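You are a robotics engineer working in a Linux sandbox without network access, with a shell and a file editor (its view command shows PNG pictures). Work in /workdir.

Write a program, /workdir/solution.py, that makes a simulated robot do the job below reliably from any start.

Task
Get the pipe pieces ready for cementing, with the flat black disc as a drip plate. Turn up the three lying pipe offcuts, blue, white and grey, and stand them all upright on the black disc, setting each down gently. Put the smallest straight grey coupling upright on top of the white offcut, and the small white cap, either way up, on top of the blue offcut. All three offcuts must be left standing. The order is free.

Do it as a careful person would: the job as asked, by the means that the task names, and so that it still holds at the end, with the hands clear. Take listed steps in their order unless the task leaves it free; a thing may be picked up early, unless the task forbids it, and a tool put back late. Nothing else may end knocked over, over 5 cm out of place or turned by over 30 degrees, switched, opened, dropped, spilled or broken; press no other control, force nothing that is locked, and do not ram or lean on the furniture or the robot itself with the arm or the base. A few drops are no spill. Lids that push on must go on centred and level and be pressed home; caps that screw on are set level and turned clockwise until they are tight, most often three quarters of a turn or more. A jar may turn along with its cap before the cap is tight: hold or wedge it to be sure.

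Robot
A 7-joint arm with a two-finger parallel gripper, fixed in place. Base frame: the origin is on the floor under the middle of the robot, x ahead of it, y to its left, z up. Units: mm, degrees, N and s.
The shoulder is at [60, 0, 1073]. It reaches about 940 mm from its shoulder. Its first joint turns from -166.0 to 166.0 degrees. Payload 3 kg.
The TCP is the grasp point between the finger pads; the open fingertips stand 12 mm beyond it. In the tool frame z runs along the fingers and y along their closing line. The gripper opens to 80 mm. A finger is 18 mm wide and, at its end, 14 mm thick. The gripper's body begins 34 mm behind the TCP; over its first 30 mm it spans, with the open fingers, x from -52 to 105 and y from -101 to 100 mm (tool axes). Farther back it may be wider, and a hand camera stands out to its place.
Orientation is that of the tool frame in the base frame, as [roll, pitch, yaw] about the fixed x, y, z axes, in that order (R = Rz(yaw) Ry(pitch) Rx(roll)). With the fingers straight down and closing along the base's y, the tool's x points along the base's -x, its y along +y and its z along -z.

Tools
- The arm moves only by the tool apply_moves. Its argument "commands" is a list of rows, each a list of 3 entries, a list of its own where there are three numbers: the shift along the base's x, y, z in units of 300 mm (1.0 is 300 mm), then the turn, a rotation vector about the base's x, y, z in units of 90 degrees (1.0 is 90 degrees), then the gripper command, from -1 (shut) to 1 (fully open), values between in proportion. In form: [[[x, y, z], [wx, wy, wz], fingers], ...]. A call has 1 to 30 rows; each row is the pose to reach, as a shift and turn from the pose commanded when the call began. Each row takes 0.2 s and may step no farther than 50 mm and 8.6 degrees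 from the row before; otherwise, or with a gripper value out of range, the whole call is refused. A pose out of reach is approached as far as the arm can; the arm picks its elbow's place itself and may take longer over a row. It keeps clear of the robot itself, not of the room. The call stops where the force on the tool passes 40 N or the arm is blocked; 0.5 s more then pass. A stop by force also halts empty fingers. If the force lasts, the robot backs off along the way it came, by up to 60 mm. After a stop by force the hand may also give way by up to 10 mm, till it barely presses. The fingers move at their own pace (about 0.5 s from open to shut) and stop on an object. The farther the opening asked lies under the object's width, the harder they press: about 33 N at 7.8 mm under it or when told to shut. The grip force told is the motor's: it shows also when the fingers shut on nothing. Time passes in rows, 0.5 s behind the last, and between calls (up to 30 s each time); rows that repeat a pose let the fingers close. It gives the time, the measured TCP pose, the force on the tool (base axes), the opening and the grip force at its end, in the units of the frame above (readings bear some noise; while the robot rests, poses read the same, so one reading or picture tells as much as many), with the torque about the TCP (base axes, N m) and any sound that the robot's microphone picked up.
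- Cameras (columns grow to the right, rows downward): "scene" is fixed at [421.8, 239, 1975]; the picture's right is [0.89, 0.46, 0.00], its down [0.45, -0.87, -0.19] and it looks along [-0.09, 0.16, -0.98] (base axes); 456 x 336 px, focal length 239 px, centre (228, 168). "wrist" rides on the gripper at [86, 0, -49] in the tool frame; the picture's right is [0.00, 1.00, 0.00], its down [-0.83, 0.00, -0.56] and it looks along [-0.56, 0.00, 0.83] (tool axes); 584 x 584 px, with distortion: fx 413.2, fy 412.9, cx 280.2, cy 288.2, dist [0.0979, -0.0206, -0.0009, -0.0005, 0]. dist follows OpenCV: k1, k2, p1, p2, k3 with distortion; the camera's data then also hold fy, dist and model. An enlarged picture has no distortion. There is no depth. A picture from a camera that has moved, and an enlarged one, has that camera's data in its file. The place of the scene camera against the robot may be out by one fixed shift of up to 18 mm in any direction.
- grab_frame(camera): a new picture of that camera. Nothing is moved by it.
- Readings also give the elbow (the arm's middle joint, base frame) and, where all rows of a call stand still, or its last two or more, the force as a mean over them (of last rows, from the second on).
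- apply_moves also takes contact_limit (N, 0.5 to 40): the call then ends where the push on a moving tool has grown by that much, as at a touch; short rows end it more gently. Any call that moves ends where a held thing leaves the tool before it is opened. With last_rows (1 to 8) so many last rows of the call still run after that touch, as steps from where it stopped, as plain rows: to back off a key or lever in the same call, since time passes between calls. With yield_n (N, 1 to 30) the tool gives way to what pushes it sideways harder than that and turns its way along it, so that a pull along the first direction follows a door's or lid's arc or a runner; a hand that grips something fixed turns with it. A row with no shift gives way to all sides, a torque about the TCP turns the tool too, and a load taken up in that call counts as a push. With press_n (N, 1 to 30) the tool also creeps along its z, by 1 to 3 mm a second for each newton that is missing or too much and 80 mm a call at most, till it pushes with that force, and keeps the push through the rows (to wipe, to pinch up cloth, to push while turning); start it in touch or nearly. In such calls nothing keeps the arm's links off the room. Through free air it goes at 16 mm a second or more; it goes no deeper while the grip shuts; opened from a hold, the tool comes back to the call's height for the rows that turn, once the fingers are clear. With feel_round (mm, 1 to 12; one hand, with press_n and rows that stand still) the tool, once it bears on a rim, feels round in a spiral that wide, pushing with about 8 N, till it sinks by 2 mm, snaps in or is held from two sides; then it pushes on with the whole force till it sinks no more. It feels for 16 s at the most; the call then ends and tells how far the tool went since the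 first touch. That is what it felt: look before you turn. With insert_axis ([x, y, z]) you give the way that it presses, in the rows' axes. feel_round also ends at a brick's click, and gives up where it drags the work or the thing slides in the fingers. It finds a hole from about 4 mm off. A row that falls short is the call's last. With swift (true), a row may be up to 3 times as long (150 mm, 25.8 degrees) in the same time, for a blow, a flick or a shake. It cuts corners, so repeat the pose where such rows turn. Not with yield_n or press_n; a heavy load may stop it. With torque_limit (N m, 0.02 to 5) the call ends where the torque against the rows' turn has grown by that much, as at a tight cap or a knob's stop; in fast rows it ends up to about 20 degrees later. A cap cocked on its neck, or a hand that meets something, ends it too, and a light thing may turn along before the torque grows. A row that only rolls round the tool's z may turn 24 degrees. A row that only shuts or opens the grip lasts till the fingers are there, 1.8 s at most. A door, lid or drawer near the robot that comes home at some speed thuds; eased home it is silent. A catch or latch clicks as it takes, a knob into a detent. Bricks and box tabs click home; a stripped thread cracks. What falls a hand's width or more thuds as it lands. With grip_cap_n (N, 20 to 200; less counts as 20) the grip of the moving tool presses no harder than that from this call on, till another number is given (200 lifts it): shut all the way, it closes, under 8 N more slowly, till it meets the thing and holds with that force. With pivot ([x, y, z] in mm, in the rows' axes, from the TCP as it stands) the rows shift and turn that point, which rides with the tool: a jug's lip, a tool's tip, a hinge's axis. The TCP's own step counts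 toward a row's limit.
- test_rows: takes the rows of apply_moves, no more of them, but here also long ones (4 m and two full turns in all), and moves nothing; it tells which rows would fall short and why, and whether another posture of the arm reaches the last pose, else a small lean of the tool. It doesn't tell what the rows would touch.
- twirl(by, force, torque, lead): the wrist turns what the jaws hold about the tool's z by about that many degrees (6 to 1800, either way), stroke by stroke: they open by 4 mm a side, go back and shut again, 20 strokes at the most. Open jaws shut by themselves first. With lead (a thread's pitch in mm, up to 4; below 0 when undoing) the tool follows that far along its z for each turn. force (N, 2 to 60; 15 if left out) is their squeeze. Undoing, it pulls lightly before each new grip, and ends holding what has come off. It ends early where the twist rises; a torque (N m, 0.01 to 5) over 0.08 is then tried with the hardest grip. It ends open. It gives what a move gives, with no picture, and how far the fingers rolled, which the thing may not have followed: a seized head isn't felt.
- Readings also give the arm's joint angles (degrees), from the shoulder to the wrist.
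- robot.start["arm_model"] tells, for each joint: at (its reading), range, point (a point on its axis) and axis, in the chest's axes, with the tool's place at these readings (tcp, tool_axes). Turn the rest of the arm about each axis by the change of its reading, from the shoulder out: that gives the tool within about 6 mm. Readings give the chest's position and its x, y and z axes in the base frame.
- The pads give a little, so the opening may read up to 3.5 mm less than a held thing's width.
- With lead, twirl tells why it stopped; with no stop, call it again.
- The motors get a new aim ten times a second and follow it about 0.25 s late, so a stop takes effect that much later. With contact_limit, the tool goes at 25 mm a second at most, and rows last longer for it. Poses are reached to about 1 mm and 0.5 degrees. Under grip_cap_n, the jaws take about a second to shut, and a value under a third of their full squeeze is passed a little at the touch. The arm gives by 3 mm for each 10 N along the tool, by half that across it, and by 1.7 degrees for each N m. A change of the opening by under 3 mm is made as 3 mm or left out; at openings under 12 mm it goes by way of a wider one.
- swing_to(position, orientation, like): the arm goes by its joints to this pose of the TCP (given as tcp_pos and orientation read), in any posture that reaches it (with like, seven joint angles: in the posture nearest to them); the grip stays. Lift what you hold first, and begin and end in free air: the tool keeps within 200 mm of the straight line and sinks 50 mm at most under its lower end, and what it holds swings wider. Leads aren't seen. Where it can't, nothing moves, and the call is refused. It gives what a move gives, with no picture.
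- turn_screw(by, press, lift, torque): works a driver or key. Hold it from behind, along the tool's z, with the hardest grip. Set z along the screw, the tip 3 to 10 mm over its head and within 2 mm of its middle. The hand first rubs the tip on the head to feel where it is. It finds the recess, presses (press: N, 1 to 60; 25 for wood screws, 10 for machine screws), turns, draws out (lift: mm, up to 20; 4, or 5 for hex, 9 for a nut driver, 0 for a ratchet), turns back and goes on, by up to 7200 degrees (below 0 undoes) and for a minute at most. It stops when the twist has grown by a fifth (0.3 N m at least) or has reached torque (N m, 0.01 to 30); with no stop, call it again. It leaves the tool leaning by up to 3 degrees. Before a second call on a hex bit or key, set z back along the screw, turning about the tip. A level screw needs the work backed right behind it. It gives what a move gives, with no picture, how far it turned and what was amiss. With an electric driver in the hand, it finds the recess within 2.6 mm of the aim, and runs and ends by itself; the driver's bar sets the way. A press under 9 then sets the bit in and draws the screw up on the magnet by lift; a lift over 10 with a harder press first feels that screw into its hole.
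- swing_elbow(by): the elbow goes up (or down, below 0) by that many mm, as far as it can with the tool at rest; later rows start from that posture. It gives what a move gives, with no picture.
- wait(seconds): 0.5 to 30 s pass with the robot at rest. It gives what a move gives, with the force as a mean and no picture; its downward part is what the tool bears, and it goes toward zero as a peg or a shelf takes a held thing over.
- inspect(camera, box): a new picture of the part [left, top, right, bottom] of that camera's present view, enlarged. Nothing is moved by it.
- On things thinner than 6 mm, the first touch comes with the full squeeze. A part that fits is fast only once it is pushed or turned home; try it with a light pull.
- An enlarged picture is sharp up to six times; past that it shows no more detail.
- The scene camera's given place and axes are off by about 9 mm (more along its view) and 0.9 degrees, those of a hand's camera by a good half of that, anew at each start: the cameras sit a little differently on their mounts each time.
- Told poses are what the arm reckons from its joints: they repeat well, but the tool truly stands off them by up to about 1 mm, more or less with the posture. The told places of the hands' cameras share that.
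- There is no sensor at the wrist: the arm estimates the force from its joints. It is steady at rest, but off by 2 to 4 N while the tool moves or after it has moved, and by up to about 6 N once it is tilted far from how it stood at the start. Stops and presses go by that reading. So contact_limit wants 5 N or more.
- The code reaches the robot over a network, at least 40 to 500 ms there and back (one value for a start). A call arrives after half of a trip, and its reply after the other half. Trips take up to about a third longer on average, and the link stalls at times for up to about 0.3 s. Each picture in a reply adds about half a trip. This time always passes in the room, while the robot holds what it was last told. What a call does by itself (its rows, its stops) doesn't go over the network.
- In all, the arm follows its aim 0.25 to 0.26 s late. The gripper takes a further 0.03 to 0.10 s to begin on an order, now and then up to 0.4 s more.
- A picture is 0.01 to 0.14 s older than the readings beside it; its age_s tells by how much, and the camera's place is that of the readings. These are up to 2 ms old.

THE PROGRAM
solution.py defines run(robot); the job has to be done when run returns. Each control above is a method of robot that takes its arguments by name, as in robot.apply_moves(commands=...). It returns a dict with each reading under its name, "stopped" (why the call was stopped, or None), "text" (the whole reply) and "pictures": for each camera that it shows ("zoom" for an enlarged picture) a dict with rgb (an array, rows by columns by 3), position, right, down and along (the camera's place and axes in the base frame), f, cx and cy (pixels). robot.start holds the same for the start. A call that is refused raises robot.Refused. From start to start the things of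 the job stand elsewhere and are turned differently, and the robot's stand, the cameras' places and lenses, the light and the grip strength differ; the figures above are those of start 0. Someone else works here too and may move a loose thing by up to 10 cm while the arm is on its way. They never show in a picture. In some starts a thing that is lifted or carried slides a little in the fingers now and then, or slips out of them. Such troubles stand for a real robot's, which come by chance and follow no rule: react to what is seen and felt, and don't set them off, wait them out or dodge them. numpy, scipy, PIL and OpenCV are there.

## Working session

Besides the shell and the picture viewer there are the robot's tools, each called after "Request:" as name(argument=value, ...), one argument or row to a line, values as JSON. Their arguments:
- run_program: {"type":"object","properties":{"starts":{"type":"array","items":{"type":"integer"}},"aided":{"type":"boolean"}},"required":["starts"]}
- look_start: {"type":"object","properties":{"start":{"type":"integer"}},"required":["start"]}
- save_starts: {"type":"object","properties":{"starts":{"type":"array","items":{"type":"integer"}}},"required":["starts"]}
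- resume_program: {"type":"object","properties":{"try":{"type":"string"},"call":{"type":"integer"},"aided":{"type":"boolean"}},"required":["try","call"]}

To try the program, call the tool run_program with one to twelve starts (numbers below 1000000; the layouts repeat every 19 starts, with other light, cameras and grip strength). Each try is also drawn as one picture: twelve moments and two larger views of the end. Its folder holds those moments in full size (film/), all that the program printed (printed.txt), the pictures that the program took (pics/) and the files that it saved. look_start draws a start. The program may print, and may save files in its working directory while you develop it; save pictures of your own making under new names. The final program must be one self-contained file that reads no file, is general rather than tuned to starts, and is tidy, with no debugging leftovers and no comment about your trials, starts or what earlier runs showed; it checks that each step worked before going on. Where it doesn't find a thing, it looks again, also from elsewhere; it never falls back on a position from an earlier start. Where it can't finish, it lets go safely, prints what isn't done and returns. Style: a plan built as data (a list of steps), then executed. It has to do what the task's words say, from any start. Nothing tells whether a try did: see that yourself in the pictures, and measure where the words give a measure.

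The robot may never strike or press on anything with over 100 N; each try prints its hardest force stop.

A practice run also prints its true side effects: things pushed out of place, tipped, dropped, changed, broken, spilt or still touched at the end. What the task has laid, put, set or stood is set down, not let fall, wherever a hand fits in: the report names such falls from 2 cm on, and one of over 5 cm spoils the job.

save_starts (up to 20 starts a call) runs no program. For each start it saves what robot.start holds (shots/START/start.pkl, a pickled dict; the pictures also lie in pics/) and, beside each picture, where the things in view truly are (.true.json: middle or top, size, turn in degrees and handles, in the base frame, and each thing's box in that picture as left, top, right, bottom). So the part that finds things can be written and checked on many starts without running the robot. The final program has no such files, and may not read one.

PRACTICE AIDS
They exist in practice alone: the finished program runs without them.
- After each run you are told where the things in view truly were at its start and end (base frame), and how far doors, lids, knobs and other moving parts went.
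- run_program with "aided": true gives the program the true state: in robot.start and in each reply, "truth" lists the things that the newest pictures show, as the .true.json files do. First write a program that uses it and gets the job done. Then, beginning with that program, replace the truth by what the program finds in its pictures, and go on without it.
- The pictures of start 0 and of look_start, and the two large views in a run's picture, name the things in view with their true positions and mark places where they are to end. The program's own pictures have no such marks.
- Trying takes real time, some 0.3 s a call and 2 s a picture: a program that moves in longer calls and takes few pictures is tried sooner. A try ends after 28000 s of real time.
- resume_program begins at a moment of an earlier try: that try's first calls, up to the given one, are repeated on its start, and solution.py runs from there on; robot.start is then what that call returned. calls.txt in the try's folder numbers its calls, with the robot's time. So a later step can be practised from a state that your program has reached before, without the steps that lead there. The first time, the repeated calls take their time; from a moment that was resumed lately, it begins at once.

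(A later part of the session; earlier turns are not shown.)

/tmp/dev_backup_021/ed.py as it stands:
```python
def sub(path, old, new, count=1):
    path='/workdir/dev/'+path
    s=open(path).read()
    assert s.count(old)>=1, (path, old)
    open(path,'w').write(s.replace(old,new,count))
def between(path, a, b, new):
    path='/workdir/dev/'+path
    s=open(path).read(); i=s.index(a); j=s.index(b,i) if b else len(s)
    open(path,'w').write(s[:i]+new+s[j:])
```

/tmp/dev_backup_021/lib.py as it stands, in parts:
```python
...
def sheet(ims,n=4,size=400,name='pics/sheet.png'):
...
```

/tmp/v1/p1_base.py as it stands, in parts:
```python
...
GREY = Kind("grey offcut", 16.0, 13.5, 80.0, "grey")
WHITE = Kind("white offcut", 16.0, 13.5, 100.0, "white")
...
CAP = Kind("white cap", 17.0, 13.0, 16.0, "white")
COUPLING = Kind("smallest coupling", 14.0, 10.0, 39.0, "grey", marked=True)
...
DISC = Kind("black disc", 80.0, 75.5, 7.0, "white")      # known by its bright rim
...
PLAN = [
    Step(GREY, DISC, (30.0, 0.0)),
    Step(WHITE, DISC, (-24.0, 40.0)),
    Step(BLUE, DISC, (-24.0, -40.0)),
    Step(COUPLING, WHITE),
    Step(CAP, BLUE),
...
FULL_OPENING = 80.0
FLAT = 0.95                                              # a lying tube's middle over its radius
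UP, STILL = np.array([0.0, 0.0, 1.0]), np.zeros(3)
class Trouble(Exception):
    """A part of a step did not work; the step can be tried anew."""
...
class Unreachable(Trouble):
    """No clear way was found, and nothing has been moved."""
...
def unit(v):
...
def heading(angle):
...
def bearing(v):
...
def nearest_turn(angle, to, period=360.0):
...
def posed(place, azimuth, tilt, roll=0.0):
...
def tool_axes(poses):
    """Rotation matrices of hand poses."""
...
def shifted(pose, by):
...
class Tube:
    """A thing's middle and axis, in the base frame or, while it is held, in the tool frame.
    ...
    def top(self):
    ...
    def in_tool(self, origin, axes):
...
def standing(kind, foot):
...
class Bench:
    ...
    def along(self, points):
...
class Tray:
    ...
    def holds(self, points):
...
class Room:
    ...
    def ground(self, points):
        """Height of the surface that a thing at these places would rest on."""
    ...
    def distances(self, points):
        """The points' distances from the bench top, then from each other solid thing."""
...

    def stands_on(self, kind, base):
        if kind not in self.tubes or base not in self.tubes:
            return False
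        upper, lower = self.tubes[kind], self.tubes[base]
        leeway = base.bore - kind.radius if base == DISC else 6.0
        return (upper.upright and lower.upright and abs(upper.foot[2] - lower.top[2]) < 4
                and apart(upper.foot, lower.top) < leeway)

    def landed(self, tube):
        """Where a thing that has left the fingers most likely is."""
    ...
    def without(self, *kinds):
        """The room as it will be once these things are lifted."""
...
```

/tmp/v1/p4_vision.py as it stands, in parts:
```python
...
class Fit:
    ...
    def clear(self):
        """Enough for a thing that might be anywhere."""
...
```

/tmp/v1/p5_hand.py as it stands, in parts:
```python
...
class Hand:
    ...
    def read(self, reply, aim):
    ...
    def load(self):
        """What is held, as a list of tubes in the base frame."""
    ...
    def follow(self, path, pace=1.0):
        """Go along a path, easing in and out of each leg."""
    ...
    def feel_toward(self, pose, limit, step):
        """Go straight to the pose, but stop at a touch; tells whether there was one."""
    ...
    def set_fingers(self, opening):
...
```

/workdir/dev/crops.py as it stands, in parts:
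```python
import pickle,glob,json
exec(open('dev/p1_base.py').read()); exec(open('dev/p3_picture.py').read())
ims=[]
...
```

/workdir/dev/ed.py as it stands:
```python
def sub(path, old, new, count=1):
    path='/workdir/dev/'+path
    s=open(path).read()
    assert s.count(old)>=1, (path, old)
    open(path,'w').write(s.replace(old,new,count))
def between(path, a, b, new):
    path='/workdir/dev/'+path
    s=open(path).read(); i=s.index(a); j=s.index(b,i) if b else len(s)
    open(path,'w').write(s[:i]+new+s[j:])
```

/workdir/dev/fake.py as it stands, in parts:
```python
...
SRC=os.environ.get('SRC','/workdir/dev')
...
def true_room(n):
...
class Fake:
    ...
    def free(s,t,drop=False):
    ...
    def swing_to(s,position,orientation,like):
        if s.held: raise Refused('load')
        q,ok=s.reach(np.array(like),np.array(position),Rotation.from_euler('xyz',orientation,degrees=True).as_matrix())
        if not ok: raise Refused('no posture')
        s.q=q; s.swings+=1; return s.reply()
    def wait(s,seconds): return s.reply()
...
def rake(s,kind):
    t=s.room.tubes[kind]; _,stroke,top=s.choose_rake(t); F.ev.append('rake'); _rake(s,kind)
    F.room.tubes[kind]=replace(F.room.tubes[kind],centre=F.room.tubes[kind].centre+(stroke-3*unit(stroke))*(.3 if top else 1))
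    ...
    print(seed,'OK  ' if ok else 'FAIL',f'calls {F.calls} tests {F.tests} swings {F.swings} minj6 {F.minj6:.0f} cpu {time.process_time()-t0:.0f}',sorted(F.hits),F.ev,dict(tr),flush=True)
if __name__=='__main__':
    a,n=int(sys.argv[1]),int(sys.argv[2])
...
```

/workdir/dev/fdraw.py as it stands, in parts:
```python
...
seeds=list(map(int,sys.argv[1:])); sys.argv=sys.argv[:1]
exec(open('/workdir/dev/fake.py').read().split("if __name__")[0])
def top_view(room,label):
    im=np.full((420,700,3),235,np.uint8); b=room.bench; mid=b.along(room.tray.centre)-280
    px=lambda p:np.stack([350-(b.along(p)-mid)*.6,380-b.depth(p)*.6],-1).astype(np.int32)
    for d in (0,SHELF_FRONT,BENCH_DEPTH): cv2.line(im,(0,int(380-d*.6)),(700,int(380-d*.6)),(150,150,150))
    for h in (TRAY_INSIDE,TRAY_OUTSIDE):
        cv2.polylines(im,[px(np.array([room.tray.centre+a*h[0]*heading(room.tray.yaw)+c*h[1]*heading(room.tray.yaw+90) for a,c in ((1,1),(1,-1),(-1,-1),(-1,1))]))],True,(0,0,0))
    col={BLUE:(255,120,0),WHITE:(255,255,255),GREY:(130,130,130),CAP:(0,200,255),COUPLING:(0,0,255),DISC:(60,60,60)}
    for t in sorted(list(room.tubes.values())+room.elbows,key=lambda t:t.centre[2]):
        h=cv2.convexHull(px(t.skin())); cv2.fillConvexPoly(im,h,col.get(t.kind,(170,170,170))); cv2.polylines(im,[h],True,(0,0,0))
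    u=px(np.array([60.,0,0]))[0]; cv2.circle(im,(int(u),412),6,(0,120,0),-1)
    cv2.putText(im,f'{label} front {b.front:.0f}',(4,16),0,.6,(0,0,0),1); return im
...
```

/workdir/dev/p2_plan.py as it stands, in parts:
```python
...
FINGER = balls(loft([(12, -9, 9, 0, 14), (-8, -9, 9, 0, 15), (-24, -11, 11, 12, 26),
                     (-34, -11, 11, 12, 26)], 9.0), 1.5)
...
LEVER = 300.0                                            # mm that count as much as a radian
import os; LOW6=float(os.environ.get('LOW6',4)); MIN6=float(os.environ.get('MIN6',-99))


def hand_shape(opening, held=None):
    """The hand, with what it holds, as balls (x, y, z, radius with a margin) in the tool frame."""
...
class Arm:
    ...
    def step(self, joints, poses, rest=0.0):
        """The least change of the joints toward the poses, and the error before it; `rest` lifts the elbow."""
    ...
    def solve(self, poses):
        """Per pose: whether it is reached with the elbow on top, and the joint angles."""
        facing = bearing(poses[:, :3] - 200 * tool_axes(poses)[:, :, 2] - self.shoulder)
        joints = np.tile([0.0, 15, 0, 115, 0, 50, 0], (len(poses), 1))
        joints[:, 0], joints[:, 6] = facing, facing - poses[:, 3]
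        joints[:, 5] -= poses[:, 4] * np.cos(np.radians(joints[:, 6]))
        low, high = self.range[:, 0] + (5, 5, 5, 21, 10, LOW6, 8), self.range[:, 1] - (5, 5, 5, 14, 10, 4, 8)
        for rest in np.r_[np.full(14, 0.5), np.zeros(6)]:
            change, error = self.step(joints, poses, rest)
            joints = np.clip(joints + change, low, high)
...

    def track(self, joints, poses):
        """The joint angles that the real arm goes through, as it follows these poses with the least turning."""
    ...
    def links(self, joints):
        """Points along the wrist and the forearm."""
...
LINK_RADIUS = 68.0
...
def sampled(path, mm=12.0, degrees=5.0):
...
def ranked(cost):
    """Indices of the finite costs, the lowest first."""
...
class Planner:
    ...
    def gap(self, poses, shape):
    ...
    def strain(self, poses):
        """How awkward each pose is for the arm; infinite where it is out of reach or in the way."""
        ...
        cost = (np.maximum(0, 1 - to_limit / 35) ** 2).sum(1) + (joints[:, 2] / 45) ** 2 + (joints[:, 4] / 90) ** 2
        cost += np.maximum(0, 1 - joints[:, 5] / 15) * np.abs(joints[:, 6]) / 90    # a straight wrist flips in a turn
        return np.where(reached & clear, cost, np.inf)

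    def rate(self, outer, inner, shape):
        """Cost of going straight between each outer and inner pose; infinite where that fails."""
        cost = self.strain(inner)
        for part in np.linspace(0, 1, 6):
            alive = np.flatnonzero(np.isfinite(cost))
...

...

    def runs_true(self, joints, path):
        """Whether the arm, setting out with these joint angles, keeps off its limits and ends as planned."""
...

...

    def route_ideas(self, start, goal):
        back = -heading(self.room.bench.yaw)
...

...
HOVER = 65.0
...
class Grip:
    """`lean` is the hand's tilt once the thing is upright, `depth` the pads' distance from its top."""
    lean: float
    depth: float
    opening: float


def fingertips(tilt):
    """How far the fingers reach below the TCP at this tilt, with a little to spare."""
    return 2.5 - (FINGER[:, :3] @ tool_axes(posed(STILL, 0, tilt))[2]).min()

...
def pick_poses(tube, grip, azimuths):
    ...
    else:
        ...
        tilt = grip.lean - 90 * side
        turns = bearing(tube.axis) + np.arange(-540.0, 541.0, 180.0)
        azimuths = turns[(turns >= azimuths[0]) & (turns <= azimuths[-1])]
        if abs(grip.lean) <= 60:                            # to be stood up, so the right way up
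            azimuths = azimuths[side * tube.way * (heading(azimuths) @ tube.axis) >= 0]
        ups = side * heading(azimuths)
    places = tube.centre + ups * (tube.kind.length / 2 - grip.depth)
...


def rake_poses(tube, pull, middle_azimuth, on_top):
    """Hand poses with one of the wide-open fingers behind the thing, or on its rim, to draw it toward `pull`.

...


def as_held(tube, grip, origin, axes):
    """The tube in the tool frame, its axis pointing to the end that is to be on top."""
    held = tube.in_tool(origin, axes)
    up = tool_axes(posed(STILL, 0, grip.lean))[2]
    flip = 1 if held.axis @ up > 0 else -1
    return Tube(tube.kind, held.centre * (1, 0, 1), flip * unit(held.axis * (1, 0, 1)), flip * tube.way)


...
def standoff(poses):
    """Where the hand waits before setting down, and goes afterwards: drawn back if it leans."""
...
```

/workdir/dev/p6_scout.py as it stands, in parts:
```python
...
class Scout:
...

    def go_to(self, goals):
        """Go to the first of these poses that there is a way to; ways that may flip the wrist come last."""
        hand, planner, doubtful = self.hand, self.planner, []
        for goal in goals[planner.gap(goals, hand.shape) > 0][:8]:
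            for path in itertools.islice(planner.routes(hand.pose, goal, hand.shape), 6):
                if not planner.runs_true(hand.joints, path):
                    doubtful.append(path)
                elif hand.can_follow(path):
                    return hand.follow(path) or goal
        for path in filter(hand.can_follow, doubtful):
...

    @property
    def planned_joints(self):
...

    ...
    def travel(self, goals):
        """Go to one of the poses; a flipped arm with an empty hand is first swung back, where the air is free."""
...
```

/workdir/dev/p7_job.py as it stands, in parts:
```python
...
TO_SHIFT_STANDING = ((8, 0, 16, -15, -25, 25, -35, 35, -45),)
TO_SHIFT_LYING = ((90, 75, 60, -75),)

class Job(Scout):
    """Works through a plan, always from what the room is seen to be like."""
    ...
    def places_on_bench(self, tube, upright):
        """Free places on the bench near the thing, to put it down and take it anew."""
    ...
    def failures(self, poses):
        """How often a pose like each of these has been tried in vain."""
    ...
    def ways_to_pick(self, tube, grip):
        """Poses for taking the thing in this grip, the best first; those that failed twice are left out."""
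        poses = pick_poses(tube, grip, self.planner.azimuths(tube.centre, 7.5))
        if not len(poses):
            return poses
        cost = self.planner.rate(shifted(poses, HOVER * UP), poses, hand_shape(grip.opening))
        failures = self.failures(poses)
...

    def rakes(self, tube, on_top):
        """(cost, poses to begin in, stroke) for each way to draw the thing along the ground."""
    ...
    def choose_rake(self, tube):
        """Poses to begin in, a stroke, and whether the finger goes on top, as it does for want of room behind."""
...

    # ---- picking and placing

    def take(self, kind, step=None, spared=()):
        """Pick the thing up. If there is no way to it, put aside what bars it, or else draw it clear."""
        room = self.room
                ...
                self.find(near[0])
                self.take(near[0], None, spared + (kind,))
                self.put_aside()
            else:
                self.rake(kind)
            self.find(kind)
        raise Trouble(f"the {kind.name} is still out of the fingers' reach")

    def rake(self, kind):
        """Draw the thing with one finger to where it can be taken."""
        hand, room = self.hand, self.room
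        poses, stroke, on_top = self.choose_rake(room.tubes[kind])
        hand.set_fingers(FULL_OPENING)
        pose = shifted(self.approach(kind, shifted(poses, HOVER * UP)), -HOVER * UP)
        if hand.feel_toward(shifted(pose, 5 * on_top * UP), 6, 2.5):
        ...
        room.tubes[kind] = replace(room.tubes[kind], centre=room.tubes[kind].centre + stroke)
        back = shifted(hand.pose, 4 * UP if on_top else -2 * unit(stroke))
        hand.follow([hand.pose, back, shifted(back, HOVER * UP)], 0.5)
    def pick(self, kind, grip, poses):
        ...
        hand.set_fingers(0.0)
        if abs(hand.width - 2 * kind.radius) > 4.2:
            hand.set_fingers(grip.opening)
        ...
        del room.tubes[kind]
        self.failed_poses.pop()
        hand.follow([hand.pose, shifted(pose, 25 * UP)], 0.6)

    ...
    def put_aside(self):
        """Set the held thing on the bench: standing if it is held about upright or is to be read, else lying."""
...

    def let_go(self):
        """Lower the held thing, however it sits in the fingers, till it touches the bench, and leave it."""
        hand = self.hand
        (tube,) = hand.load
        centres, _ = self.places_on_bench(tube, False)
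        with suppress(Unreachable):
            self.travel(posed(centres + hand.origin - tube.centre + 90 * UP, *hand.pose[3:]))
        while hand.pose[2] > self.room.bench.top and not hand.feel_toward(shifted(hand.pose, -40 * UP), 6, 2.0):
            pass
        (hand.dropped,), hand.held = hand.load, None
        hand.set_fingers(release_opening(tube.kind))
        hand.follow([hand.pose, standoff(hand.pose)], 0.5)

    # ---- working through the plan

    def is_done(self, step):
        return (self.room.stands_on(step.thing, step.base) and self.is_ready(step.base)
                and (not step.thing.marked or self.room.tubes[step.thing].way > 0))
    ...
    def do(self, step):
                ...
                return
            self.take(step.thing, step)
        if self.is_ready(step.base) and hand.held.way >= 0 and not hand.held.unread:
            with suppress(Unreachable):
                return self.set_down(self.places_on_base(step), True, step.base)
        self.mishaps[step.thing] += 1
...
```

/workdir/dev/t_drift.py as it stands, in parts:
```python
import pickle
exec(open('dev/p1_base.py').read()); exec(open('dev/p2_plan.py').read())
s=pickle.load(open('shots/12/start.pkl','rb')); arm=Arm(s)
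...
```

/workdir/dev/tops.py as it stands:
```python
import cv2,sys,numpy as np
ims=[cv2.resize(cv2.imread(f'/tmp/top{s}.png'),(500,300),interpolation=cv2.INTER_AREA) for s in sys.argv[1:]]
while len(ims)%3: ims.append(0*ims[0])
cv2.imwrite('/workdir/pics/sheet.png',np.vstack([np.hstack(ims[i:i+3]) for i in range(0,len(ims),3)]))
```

```bash
cd /workdir; sed -i 's/s.q=q; s.swings+=1;/s.q=q; s.swings+=1; V and print("SWING");/' dev/fake.py; for s in 1 9 16 18; do LOW6=41 MIN6=3 python dev/fake.py $s 1 -v 2>&1 | grep -B7 -A1 SWING | cut -c1-120; echo; done
```

```text
     [ 524.  233. 1052.] [190. -34.  -0.] [  -7  -16   35  149   -6   12 -156] 46 
     [552. 244. 997.] [190. -34.  -0.] [-71 -35 102 123  -8  53 -80] 46 
     [552. 244. 997.] [118. -41.  -0.] [-80 -23 113 122 -24  57 -69] 46 
     [580. 255. 942.] [118. -41.  -0.] [-117  -59  127   69   19  113  -35] 46 
     [580. 255. 942.] [ 45. -48.   0.] [-125  -52  142   70    9  111  -28] 46 
     [ 556.  231. 1110.] [ 45. -48.   0.] [-122  -39  138   68    1  125  -32] 46 
     [ 556.  231. 1110.] [ 45. -48.  -0.] [-122  -39  138   68    1  125  -32] 46 
SWING
     [ 556.  231. 1110.] [ 45. -48.  -0.] [ 31  33  -1  67 -13 126 -18] 46 

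     [ 165.  633. 1068.] [ 96. -10.  -0.] [-58 -33 127  85  22  84 -29] 80 
     [ 165.  633. 1068.] [ 96. -10.  -0.] [-58 -33 127  85  22  84 -29] 80 
> choose_grip smallest coupling smallest coupling
  GRIP (Grip(lean=8, depth=11.142857142857142, opening=42.0), array([162., 659., 892., 149.,   8.,   0.]))
> pick smallest coupling
     [ 165.  633. 1068.] [ 96. -10.  -0.] [-58 -33 127  85  22  84 -29] 42 
     [ 124.  592. 1110.] [ 96. -10.  -0.] [-47 -22 122  94  15  84 -23] 42 
SWING
     [ 124.  592. 1110.] [ 96. -10.   0.] [ 85  13   0  94  -2  83 -11] 42 

     [ 128.  517. 1110.] [125. -10.   0.] [ 16 -21  59 125  29  62 -64] 36 
     [ 145.  553. 1038.] [125.  10.  -0.] [-38 -29 108 105  30  82  -1] 36 
     [ 145.  553. 1038.] [ 61. -14.  -0.] [-42 -24 115 106  24  80   2] 36 
     [162. 588. 967.] [ 61. -14.  -0.] [-62 -36 122 104  63  88  41] 36 
     [162. 588. 967.] [ -2. -38.  -0.] [-68 -31 131 104  58  83  43] 36 
     [ 109.  535. 1110.] [ -2. -38.  -0.] [-52  -3 123 113  39  80  61] 36 
     [ 109.  535. 1110.] [ -2. -38.   0.] [-52  -3 123 113  39  80  61] 36 
SWING
     [ 109.  535. 1110.] [ -2. -38.   0.] [ 72   2   0 113  37  79  63] 36 

     [ 138.  599. 1068.] [114. -10.  -0.] [-43 -29 116  97  20  79 -45] 80 
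     [ 138.  599. 1068.] [114. -10.  -0.] [-43 -29 116  97  20  79 -45] 80 
> choose_grip smallest coupling smallest coupling
  GRIP (Grip(lean=16, depth=11.142857142857142, opening=42.0), array([127., 623., 892., 166.,  16.,   0.]))
> pick smallest coupling
     [ 138.  599. 1068.] [114. -10.  -0.] [-43 -29 116  97  20  79 -45] 42 
     [  92.  553. 1110.] [114. -10.  -0.] [-24 -15 106 105   9  80 -35] 42 
SWING
     [  92.  553. 1110.] [114. -10.   0.] [ 88   5   0 105  -4  79 -24] 42 
```

```bash
cd /workdir; cat > /tmp/e.py <<'EOF'
exec(open('/workdir/dev/ed.py').read())
sub('p2_plan.py','''
import os; LOW6=float(os.environ.get('LOW6',4)); MIN6=float(os.environ.get('MIN6',-99))''','''
LEAST_BEND = 8.0                                         # of the wrist, which may flip as it goes through straight''')
sub('p2_plan.py','''        low, high = self.range[:, 0] + (5, 5, 5, 21, 10, LOW6, 8), self.range[:, 1] - (5, 5, 5, 14, 10, 4, 8)
''','''        low, high = self.range[:, 0] + (5, 5, 5, 21, 10, 0, 8), self.range[:, 1] - (5, 5, 5, 14, 10, 4, 8)
        low[5] = LEAST_BEND
''')
sub('p2_plan.py','''        cost += np.maximum(0, 1 - joints[:, 5] / 15) * np.abs(joints[:, 6]) / 90    # a straight wrist flips in a turn
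        return np.where(reached & clear, cost, np.inf)''','''        return np.where(reached & clear, cost + np.maximum(0, 1 - joints[:, 5] / 30) ** 2, np.inf)''')
between('p2_plan.py','    def runs_true','    def route_ideas','''    def suits_arm(self, joints, path):
        """Whether the arm, setting out with these joint angles, keeps its wrist bent and off the room."""
        trail = self.arm.track(joints, sampled(path, 25.0, 6.0))
        beyond = np.maximum(self.arm.range[:, 0] - trail, trail - self.arm.range[:, 1])
        return (beyond.max() < 1 and trail[:, 5].min() > min(LEAST_BEND / 2, joints[5] - 2)
                and self.room.distances(self.arm.links(trail)).min() > LINK_RADIUS - 12)

    def routes(self, start, joints, goals, shape):
        """Clear paths to one goal after another, the low and direct ones first and the awkward ones last."""
        awkward = []
        for goal in goals[self.gap(goals, shape) > 0][:8]:
            for path in itertools.islice(filter(partial(self.passable, shape=shape), self.route_ideas(start, goal)), 6):
                if self.suits_arm(joints, path):
                    yield path
                else:
                    awkward.append(path)
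        yield from awkward

''')
between('p6_scout.py','    def go_to(','    @property','''    def go_to(self, goals):
        """Go to the first of these poses that there is a way to."""
        hand = self.hand
        for path in filter(hand.can_follow, self.planner.routes(hand.pose, hand.joints, goals, hand.shape)):
            hand.follow(path)
            return path[-1]
        raise Unreachable("found no clear way")

''')
EOF
python /tmp/e.py; mkdir -p /tmp/v2; cp dev/p[1-7]_*.py /tmp/v2/; cat > dev/t_reach.py <<'EOF'
"""Coverage of take(): python dev/t_reach.py family first count"""
import sys
fam,a,n=sys.argv[1],int(sys.argv[2]),int(sys.argv[3]); SHOW='-s' in sys.argv; sys.argv=sys.argv[:1]
exec(open('/workdir/dev/fake.py').read().split("if __name__")[0])
exec('def top_view'+open('/workdir/dev/fdraw.py').read().split('def top_view')[1].split('ims=[]')[0])
res=Counter(); fails=[]; t0=time.process_time()
for seed in range(a,a+n):
    F=Fake(seed); job=Job(F,PLAN); r=F.room; rng=F.rng
    kind={'stand':COUPLING,'lie':COUPLING,'white':WHITE,'cap':CAP,'pipe':GREY}[fam]
    if kind in (COUPLING,CAP):
        c=r.tubes[DISC].top; ah=bearing(c-job.planner.arm.shoulder)
        for s in PLAN[:3]: r.tubes[s.thing]=standing(s.thing,c+s.spot[0]*heading(ah)+s.spot[1]*heading(ah+90))
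    t=r.tubes[kind]
    while True:
        if fam in ('stand','white'): x=replace(t,centre=t.centre+rng.uniform(40,100)*heading(rng.uniform(0,360)))
        elif fam=='lie': c=t.centre+rng.normal(size=3)*50; x=Tube(kind,np.r_[c[:2],864+13.3],heading(rng.uniform(0,360)),1)
        else:
            c=r.tubes[DISC].centre+rng.normal(size=3)*70-40*heading(r.bench.yaw); c[2]=r.ground(c)
            x=standing(kind,c) if fam=='cap' else Tube(kind,c+FLAT*16*UP,heading(rng.uniform(0,360)))
        if F.free(x,fam in ('cap','pipe')) and r.tray.holds(x.centre)==r.tray.holds(t.centre): break
    r.tubes[kind]=x; room=job.room; room.bench=replace(r.bench,doubt=10); room.tray=r.tray; room.tubes=dict(r.tubes); room.elbows=r.elbows
    pl=room.bench.along(np.array([room.tray.centre]+[u.centre for u in true_room(seed%19).tubes.values()])); room.span=pl.min(),pl.max()
    log=[]
    def rk(k):
        ch=job.choose_rake(room.tubes[k]); stroke,top=ch[1:3]; log.append(('T' if top else 'R')+('c' if len(ch)>3 and not ch[3] else ''))
        SHOW and print('  rake',ch[0][0][3:].round(),stroke.round(),ch[2:])
        room.tubes[k]=replace(room.tubes[k],centre=room.tubes[k].centre+(stroke-3*unit(stroke))*(.4 if top else 1))
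    def pk(k,g,p): log.append('P' if k==kind else 'a'); job.took=room.tubes.pop(k); SHOW and print('  pick',k.name,g,p[0].round())
    def aside(): t=job.took; room.tubes[t.kind]=replace(t,centre=job.places_on_bench(t,t.upright)[0][0])
    job.rake,job.pick,job.find,job.put_aside=rk,pk,lambda k:None,aside
    try: job.take(kind,next(s for s in PLAN if s.thing==kind))
    except Trouble as e:
        log.append('FAIL'); fails.append(seed); cv2.imwrite(f'/tmp/top{fam}{seed}.png',top_view(r,f'{fam}{seed} '+''.join(log)))
    res[''.join(log)]+=1; SHOW and print(seed,log)
print(fam,len(fails),'of',n,'fail',fails,dict(res),'cpu',round((time.process_time()-t0)/n,1))
EOF
(for f in stand white cap; do SRC=/tmp/v2 python dev/t_reach.py $f 0 100; done > /tmp/c0.txt 2>&1 & for f in lie pipe; do SRC=/tmp/v2 python dev/t_reach.py $f 0 100; done > /tmp/c1.txt 2>&1; wait); cat /tmp/c0.txt /tmp/c1.txt
```

```text
stand 5 of 100 fail [14, 18, 33, 60, 65] {'TRP': 1, 'P': 75, 'RP': 14, 'FAIL': 5, 'TTRP': 5} cpu 1.9
white 9 of 100 fail [6, 8, 12, 15, 37, 41, 47, 78, 88] {'P': 66, 'RP': 25, 'FAIL': 9} cpu 1.0
cap 8 of 100 fail [15, 18, 22, 48, 75, 78, 80, 96] {'P': 83, 'aP': 5, 'aaaP': 1, 'FAIL': 7, 'aTTTRFAIL': 1, 'aaP': 2, 'TTTRP': 1} cpu 1.5
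lie 87 of 100 fail [0, 1, 2, 3, 4, 5, 7, 8, 9, 10, 11, 12, 13, 14, 15, 16, 17, 18, 19, 20, 21, 23, 24, 25, 28, 29, 30, 31, 32, 34, 35, 36, 37, 38, 39, 40, 41, 42, 43, 44, 45, 46, 47, 48, 49, 50, 52, 53, 54, 55, 56, 57, 58, 59, 60, 62, 63, 64, 65, 66, 67, 68, 70, 71, 72, 73, 74, 75, 76, 77, 80, 82, 83, 84, 85, 86, 87, 88, 90, 91, 92, 93, 94, 95, 96, 97, 98] {'FAIL': 87, 'P': 8, 'RP': 5} cpu 0.5
pipe 8 of 100 fail [2, 20, 22, 25, 35, 48, 58, 99] {'P': 88, 'FAIL': 8, 'RP': 4} cpu 0.4
```

```bash
cd /workdir; cat > /tmp/e.py <<'EOF'
exec(open('/workdir/dev/ed.py').read())
sub('p2_plan.py','''    """`lean` is the hand's tilt once the thing is upright, `depth` the pads' distance from its top."""
    lean: float
    depth: float
    opening: float
''','''    """`lean` is the hand's tilt once the thing is upright, `depth` the pads' distance from its top.

    A grip `askew` takes a lying thing at any angle, which only serves to get it out of a tight place.
    """
    lean: float
    depth: float
    opening: float
    askew: bool = False
''')
sub('p2_plan.py','''        turns = bearing(tube.axis) + np.arange(-540.0, 541.0, 180.0)
        azimuths = turns[(turns >= azimuths[0]) & (turns <= azimuths[-1])]
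        if abs(grip.lean) <= 60:                            # to be stood up, so the right way up
            azimuths = azimuths[side * tube.way * (heading(azimuths) @ tube.axis) >= 0]
''','''        if not grip.askew:
            turns = bearing(tube.axis) + np.arange(-540.0, 541.0, 180.0)
            azimuths = turns[(turns >= azimuths[0]) & (turns <= azimuths[-1])]
            if abs(grip.lean) <= 60:                        # to be stood up, so the right way up
                azimuths = azimuths[side * tube.way * (heading(azimuths) @ tube.axis) >= 0]
''')
between('p2_plan.py','def rake_poses','def as_held','''def rake_poses(tube, pull, middle_azimuth, opening, on_top):
    """Hand poses with the fingertips behind the thing, or on top of it, to draw it toward `pull`.

    Of open fingers only the trailing one is used. That, a tilt or a roll keeps the palm off a wall.
    """
    turn, tilt, roll, depth = np.array(list(itertools.product(
        (90.0, -90.0) if opening else np.arange(0.0, 360, 45), np.arange(-40.0, 41, 10),
        (0.0, 8.0, 14.0, 19.0) if opening else (0.0, -20.0, 20.0, -38.0, 38.0),
        (0.0,) if on_top else (18.0, 10.0, 5.0)))).T
    side = np.where(turn < 0, -1, 1)
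    poses = posed(STILL, nearest_turn(pull + turn, middle_azimuth), tilt, side * roll)
    axes, way, skin = tool_axes(poses), heading(pull), tube.skin() - tube.centre
    finger = FINGER[:, :3] + (0, opening / 2, 0)
    points = finger if opening else np.vstack([finger, finger * (1, -1, 1)])
    points = points * np.c_[side ** 2, side, side ** 2][:, None] @ axes.transpose(0, 2, 1)
    lowest = points[..., 2].min(1)
    low = points[..., 2] < (lowest + 1.5 * depth + 3)[:, None]
    tips = (points * low[..., None]).sum(1) / low.sum(1)[:, None]
    if not on_top:
        tips += np.outer(np.where(low, points @ way, -np.inf).max(1) - tips @ way + (skin @ -way).max() + 3, way)
    tips[:, 2] = lowest + depth - skin[:, 2].max()
    poses[:, :3] = tube.centre - tips
    return poses[on_top | (axes[..., 2] @ way > -0.45)]     # a finger that leans over the thing would pin it


''')
sub('p1_base.py','''    def stands_on(self''','''    def crowding(self, centre):
        """The share of the space round this place that is taken up, or lies beyond a wall of the tray."""
        around = centre + np.arange(25, 130, 15)[:, None, None] * (heading(np.arange(0.0, 360, 6)) + 0.3 * UP)
        return np.mean((self.tray.holds(around) != self.tray.holds(centre)) | (self.distances(around).min(0) < 5))

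    def stands_on(self''')
between('p7_job.py','    def rakes(','    # ---- picking and placing','''    def choose_askew_grip(self, tube):
        """A grip and poses that get a short, lying thing out of where no square grip fits; None if there are none."""
        if not tube.upright and tube.kind.length < 50:
            for opening, lean in itertools.product((42.0, 50.0, 58.0), TO_SHIFT_LYING[0]):
                grip = Grip(lean, tube.kind.length / 2, opening, askew=True)
                poses = self.ways_to_pick(tube, grip)
                if len(poses):
                    return grip, poses
        return None

    def strokes(self, tube):
        """Free strokes along the ground that give the thing more room, the best first."""
        room = self.room
        pulls = room.tray.yaw + np.arange(0.0, 360, 9) if tube.upright else bearing(tube.axis) + np.arange(0.0, 360, 90)
        strokes = np.vstack([length * heading(pulls) for length in (26.0, 42.0, 60.0)])
        skin, cost = tube.skin(), np.full(len(strokes), np.inf)
        with room.without(DISC):
            for i, stroke in enumerate(strokes):
                swept = skin[skin[:, 2] > tube.centre[2]] + np.linspace(STILL, stroke, 8)[1:, None]
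                gain = room.crowding(tube.centre) - room.crowding(tube.centre + stroke)
                if gain > 0.01 and room.distances(swept).min() > 1.5 and room.bench.depth(tube.centre + stroke) > 30:
                    cost[i] = np.linalg.norm(stroke) / 1500 - gain
        return strokes[ranked(cost)]

    def choose_rake(self, tube):
        """Poses to begin in, a stroke, whether the fingers go on top for want of room behind, and their opening."""
        planner = self.planner
        with self.room.without(tube.kind):
            for on_top, stroke, opening in itertools.product((False, True), self.strokes(tube), (FULL_OPENING, 0.0)):
                shape = hand_shape(opening)
                poses = rake_poses(tube, bearing(stroke), planner.azimuths(tube.centre).mean(), opening, on_top)
                for way in (STILL, stroke):
                    poses = poses[planner.gap(shifted(poses, way), shape[::9]) > 0]
                cost = sum(planner.rate(shifted(poses, way), poses, shape) for way in (HOVER * UP, stroke))
                if np.isfinite(cost).any():
                    cost += np.abs(poses[:, 4:]).sum(1) / 60 + self.failures(poses)
                    return poses[ranked(cost)], stroke + 3 * unit(stroke), on_top, opening
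        raise Trouble(f"found no way to take the {tube.kind.name}")

''')
sub('p2_plan.py','''        cost = self.strain(inner)
        for part''','''        cost = self.strain(inner) if len(inner) else np.zeros(0)
        for part''')
sub('p7_job.py','''        if not len(poses):
            return poses
''','')
sub('p7_job.py','''                self.put_aside()
            else:
                self.rake(kind)
''','''                self.put_aside()
            elif choice := self.choose_askew_grip(room.tubes[kind]):
                self.pick(kind, *choice)
                return self.let_go()
            else:
                self.rake(kind)
''')
sub('p7_job.py','''"""Pick the thing up. If there is no way to it, put aside what bars it, or else draw it clear."""''','''"""Pick the thing up. If there is no way to it, put aside what bars it, or get it into the open."""''')
sub('p7_job.py','''        """Draw the thing with one finger to where it can be taken."""''','''        """Draw the thing with a fingertip to where there is more room round it."""''')
sub('p7_job.py','''        poses, stroke, on_top = self.choose_rake(room.tubes[kind])
        hand.set_fingers(FULL_OPENING)
''','''        poses, stroke, on_top, opening = self.choose_rake(room.tubes[kind])
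        self.failed_poses.append(poses[0])
        hand.set_fingers(opening)
''')
sub('p7_job.py','''        back = shifted(hand.pose, 4 * UP''','''        self.failed_poses.pop()
        back = shifted(hand.pose, 4 * UP''')
sub('p7_job.py','''        if abs(hand.width - 2 * kind.radius) > 4.2:''','''        if not -4.2 < hand.width - 2 * kind.radius < (kind.length if grip.askew else 4.2):''')
sub('p2_plan.py','''    held = tube.in_tool(origin, axes)
    up =''','''    held = tube.in_tool(origin, axes)
    if grip.askew:
        return held
    up =''')
between('p7_job.py','    def let_go','    # ---- working through','''    def let_go(self):
        """Lower the held thing, however it sits in the fingers, till it touches the bench, and leave it."""
        hand, room, kind = self.hand, self.room, self.hand.held.kind
        centres, costs = self.places_on_bench(hand.load[0], False)
        turns = np.array([0.0, -50.0, 50.0])
        poses = posed(np.repeat(centres, 3, axis=0) + 90 * UP, np.tile(hand.pose[3] + turns, len(centres)), *hand.pose[4:])
        poses[:, :3] -= tool_axes(poses) @ hand.held.centre
        with suppress(Unreachable):
            self.travel(poses[ranked((costs[:, None] + np.abs(turns) / 50).ravel() + self.planner.strain(poses))])
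        while hand.pose[2] > room.bench.top and not hand.feel_toward(shifted(hand.pose, -40 * UP), 6, 2.0):
            pass
        room.tubes[kind], hand.held = room.landed(hand.load[0]), None
        room.doubtful.add(kind)
        hand.set_fingers(hand.width + 13)
        hand.follow([hand.pose, standoff(hand.pose)], 0.5)

''')
sub('p7_job.py','''            self.take(step.thing, step)
        if self.is_ready''','''            self.take(step.thing, step)
        if hand.held is None:                               # it was only got into the open
            return
        if self.is_ready''')
sub('p7_job.py','''                self.take(near[0], None, spared + (kind,))
                self.put_aside()''','''                self.take(near[0], None, spared + (kind,))
                if self.hand.held is not None:
                    self.put_aside()''')
sub('p7_job.py',"TO_SHIFT_LYING = ((90, 75, 60, -75),)","TO_SHIFT_LYING = ((90, 75, 62, -75, 50, -62),)")
sub('fake.py',"_,stroke,top=s.choose_rake(t)","_,stroke,top,_=s.choose_rake(t)")
sub('t_reach.py',"log.append('P' if k==kind else 'a');","log.append(('S' if g.askew else 'P') if k==kind else 'a');")
sub('t_reach.py',"    job.rake,job.pick","    job.let_go=aside\n    job.rake,job.pick")
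EOF
python /tmp/e.py; cat > dev/reach.sh <<'EOF'
cd /workdir; rm -rf /tmp/vv; mkdir /tmp/vv; cp dev/p[1-7]_*.py /tmp/vv
(for f in stand white cap; do SRC=/tmp/vv python dev/t_reach.py $f 0 100; done > /tmp/c0.txt 2>&1 & for f in lie pipe; do SRC=/tmp/vv python dev/t_reach.py $f 0 100; done > /tmp/c1.txt 2>&1; wait); cat /tmp/c0.txt /tmp/c1.txt
EOF
python dev/t_reach.py lie 0 6 -s; python dev/t_reach.py white 6 3 -s
```

```text
0 ['FAIL']
  pick smallest coupling Grip(lean=75, depth=19.5, opening=42.0, askew=True) [207. 753. 880. 131. -15.   0.]
1 ['S']
2 ['FAIL']
  rake [-32. -20.  -0.] [16. 24.  0.] (True, 80.0)
  rake [148.  10.  20.] [ 38. -24.   0.] (True, 0.0)
  rake [148.   0.  20.] [ 24. -16.   0.] (True, 0.0)
  pick smallest coupling Grip(lean=-75, depth=19.5, opening=50.0, askew=True) [168. 643. 880. 170.  15.   0.]
3 ['T', 'Tc', 'Tc', 'S']
  pick smallest coupling Grip(lean=-75, depth=19.5, opening=50.0, askew=True) [143. 720. 880. 158.  15.   0.]
4 ['S']
  pick smallest coupling Grip(lean=90, depth=19.5, opening=50.0, askew=True) [219. 665. 878.  99.   0.   0.]
5 ['S']
lie 2 of 6 fail [0, 2] {'FAIL': 2, 'S': 3, 'TTcTcS': 1} cpu 1.3
  rake [135.  30.  -0.] [-45. -45.   0.] (False, 80.0)
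  pick white offcut Grip(lean=90, depth=2.0, opening=40.0, askew=False) [359. 241. 875. 225.   0.   0.]
6 ['R', 'P']
  pick white offcut Grip(lean=42, depth=20.0, opening=46.0, askew=False) [ 631. -151.  877.    0.  -48.    0.]
7 ['P']
  rake [-45. -30.   0.] [-45. -45.   0.] (False, 80.0)
  rake [45. 10.  0.] [ 45. -45.   0.] (False, 80.0)
  pick white offcut Grip(lean=90, depth=20.0, opening=46.0, askew=False) [416. 235. 875. 225.   0.   0.]
8 ['R', 'R', 'P']
white 0 of 3 fail [] {'RP': 1, 'P': 1, 'RRP': 1} cpu 1.0
```

```bash
cd /workdir; python - <<'EOF'
exec(open('/workdir/dev/ed.py').read())
sub('p7_job.py',"room.bench.depth(tube.centre + stroke) > 30:","room.bench.depth(swept[-1]).min() > 10:")
EOF
bash dev/reach.sh
```

```text
stand 3 of 100 fail [18, 33, 60] {'RcP': 4, 'P': 75, 'RP': 11, 'TTcRP': 1, 'FAIL': 3, 'TTRP': 1, 'TcTcRP': 1, 'TRP': 1, 'TcRP': 2, 'TcRRP': 1} cpu 1.5
white 5 of 100 fail [14, 18, 24, 60, 99] {'P': 66, 'RcP': 5, 'RP': 18, 'RRP': 1, 'RTRP': 2, 'FAIL': 5, 'RRcP': 1, 'RTcP': 1, 'RRRcP': 1} cpu 0.5
cap 7 of 100 fail [15, 18, 48, 75, 78, 80, 96] {'P': 83, 'aP': 6, 'aaaP': 1, 'FAIL': 7, 'aaP': 2, 'RcaP': 1} cpu 0.9
lie 15 of 100 fail [0, 2, 8, 9, 21, 24, 28, 41, 42, 43, 48, 55, 84, 86, 87] {'FAIL': 11, 'S': 41, 'TTcTcS': 1, 'P': 8, 'TcRcFAIL': 1, 'RS': 8, 'TcTcS': 1, 'RcS': 6, 'RP': 1, 'TTFAIL': 1, 'TcS': 4, 'TcTS': 2, 'TcRRP': 1, 'TcTcTcTcS': 1, 'TRRcP': 1, 'TcFAIL': 1, 'RcP': 3, 'TcRS': 1, 'TcP': 2, 'TTRcP': 1, 'TcTcTcS': 1, 'TTcTcRcTcFAIL': 1, 'RTcS': 1, 'RcTcS': 1} cpu 1.2
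pipe 11 of 100 fail [2, 14, 20, 22, 25, 35, 37, 48, 58, 67, 84] {'P': 88, 'RcRcTTRFAIL': 1, 'FAIL': 5, 'RRcRcFAIL': 1, 'RRRcTRFAIL': 1, 'RRFAIL': 1, 'RFAIL': 1, 'RRRcFAIL': 1, 'TcRRcRP': 1} cpu 0.4
```

```bash
cd /workdir; python dev/tops.py stand18 stand33 stand60 white14 white18 white24 cap15 cap18 cap48 cap75 cap78 cap80 pipe2 pipe14 pipe20 pipe22 pipe25 pipe37; cp pics/sheet.png pics/sheet_b.png; python - <<'EOF'
import cv2,numpy as np
ims=[cv2.resize(cv2.imread(f'/tmp/toplie{s}.png')[110:360,30:330],(300,250)) for s in [0, 2, 8, 9, 21, 24, 28, 41, 42, 43, 48, 55, 84, 86, 87]]
cv2.imwrite('/workdir/pics/sheet.png',np.vstack([np.hstack(ims[i:i+5]) for i in range(0,15,5)]))
EOF
```

```text
(no output)
```

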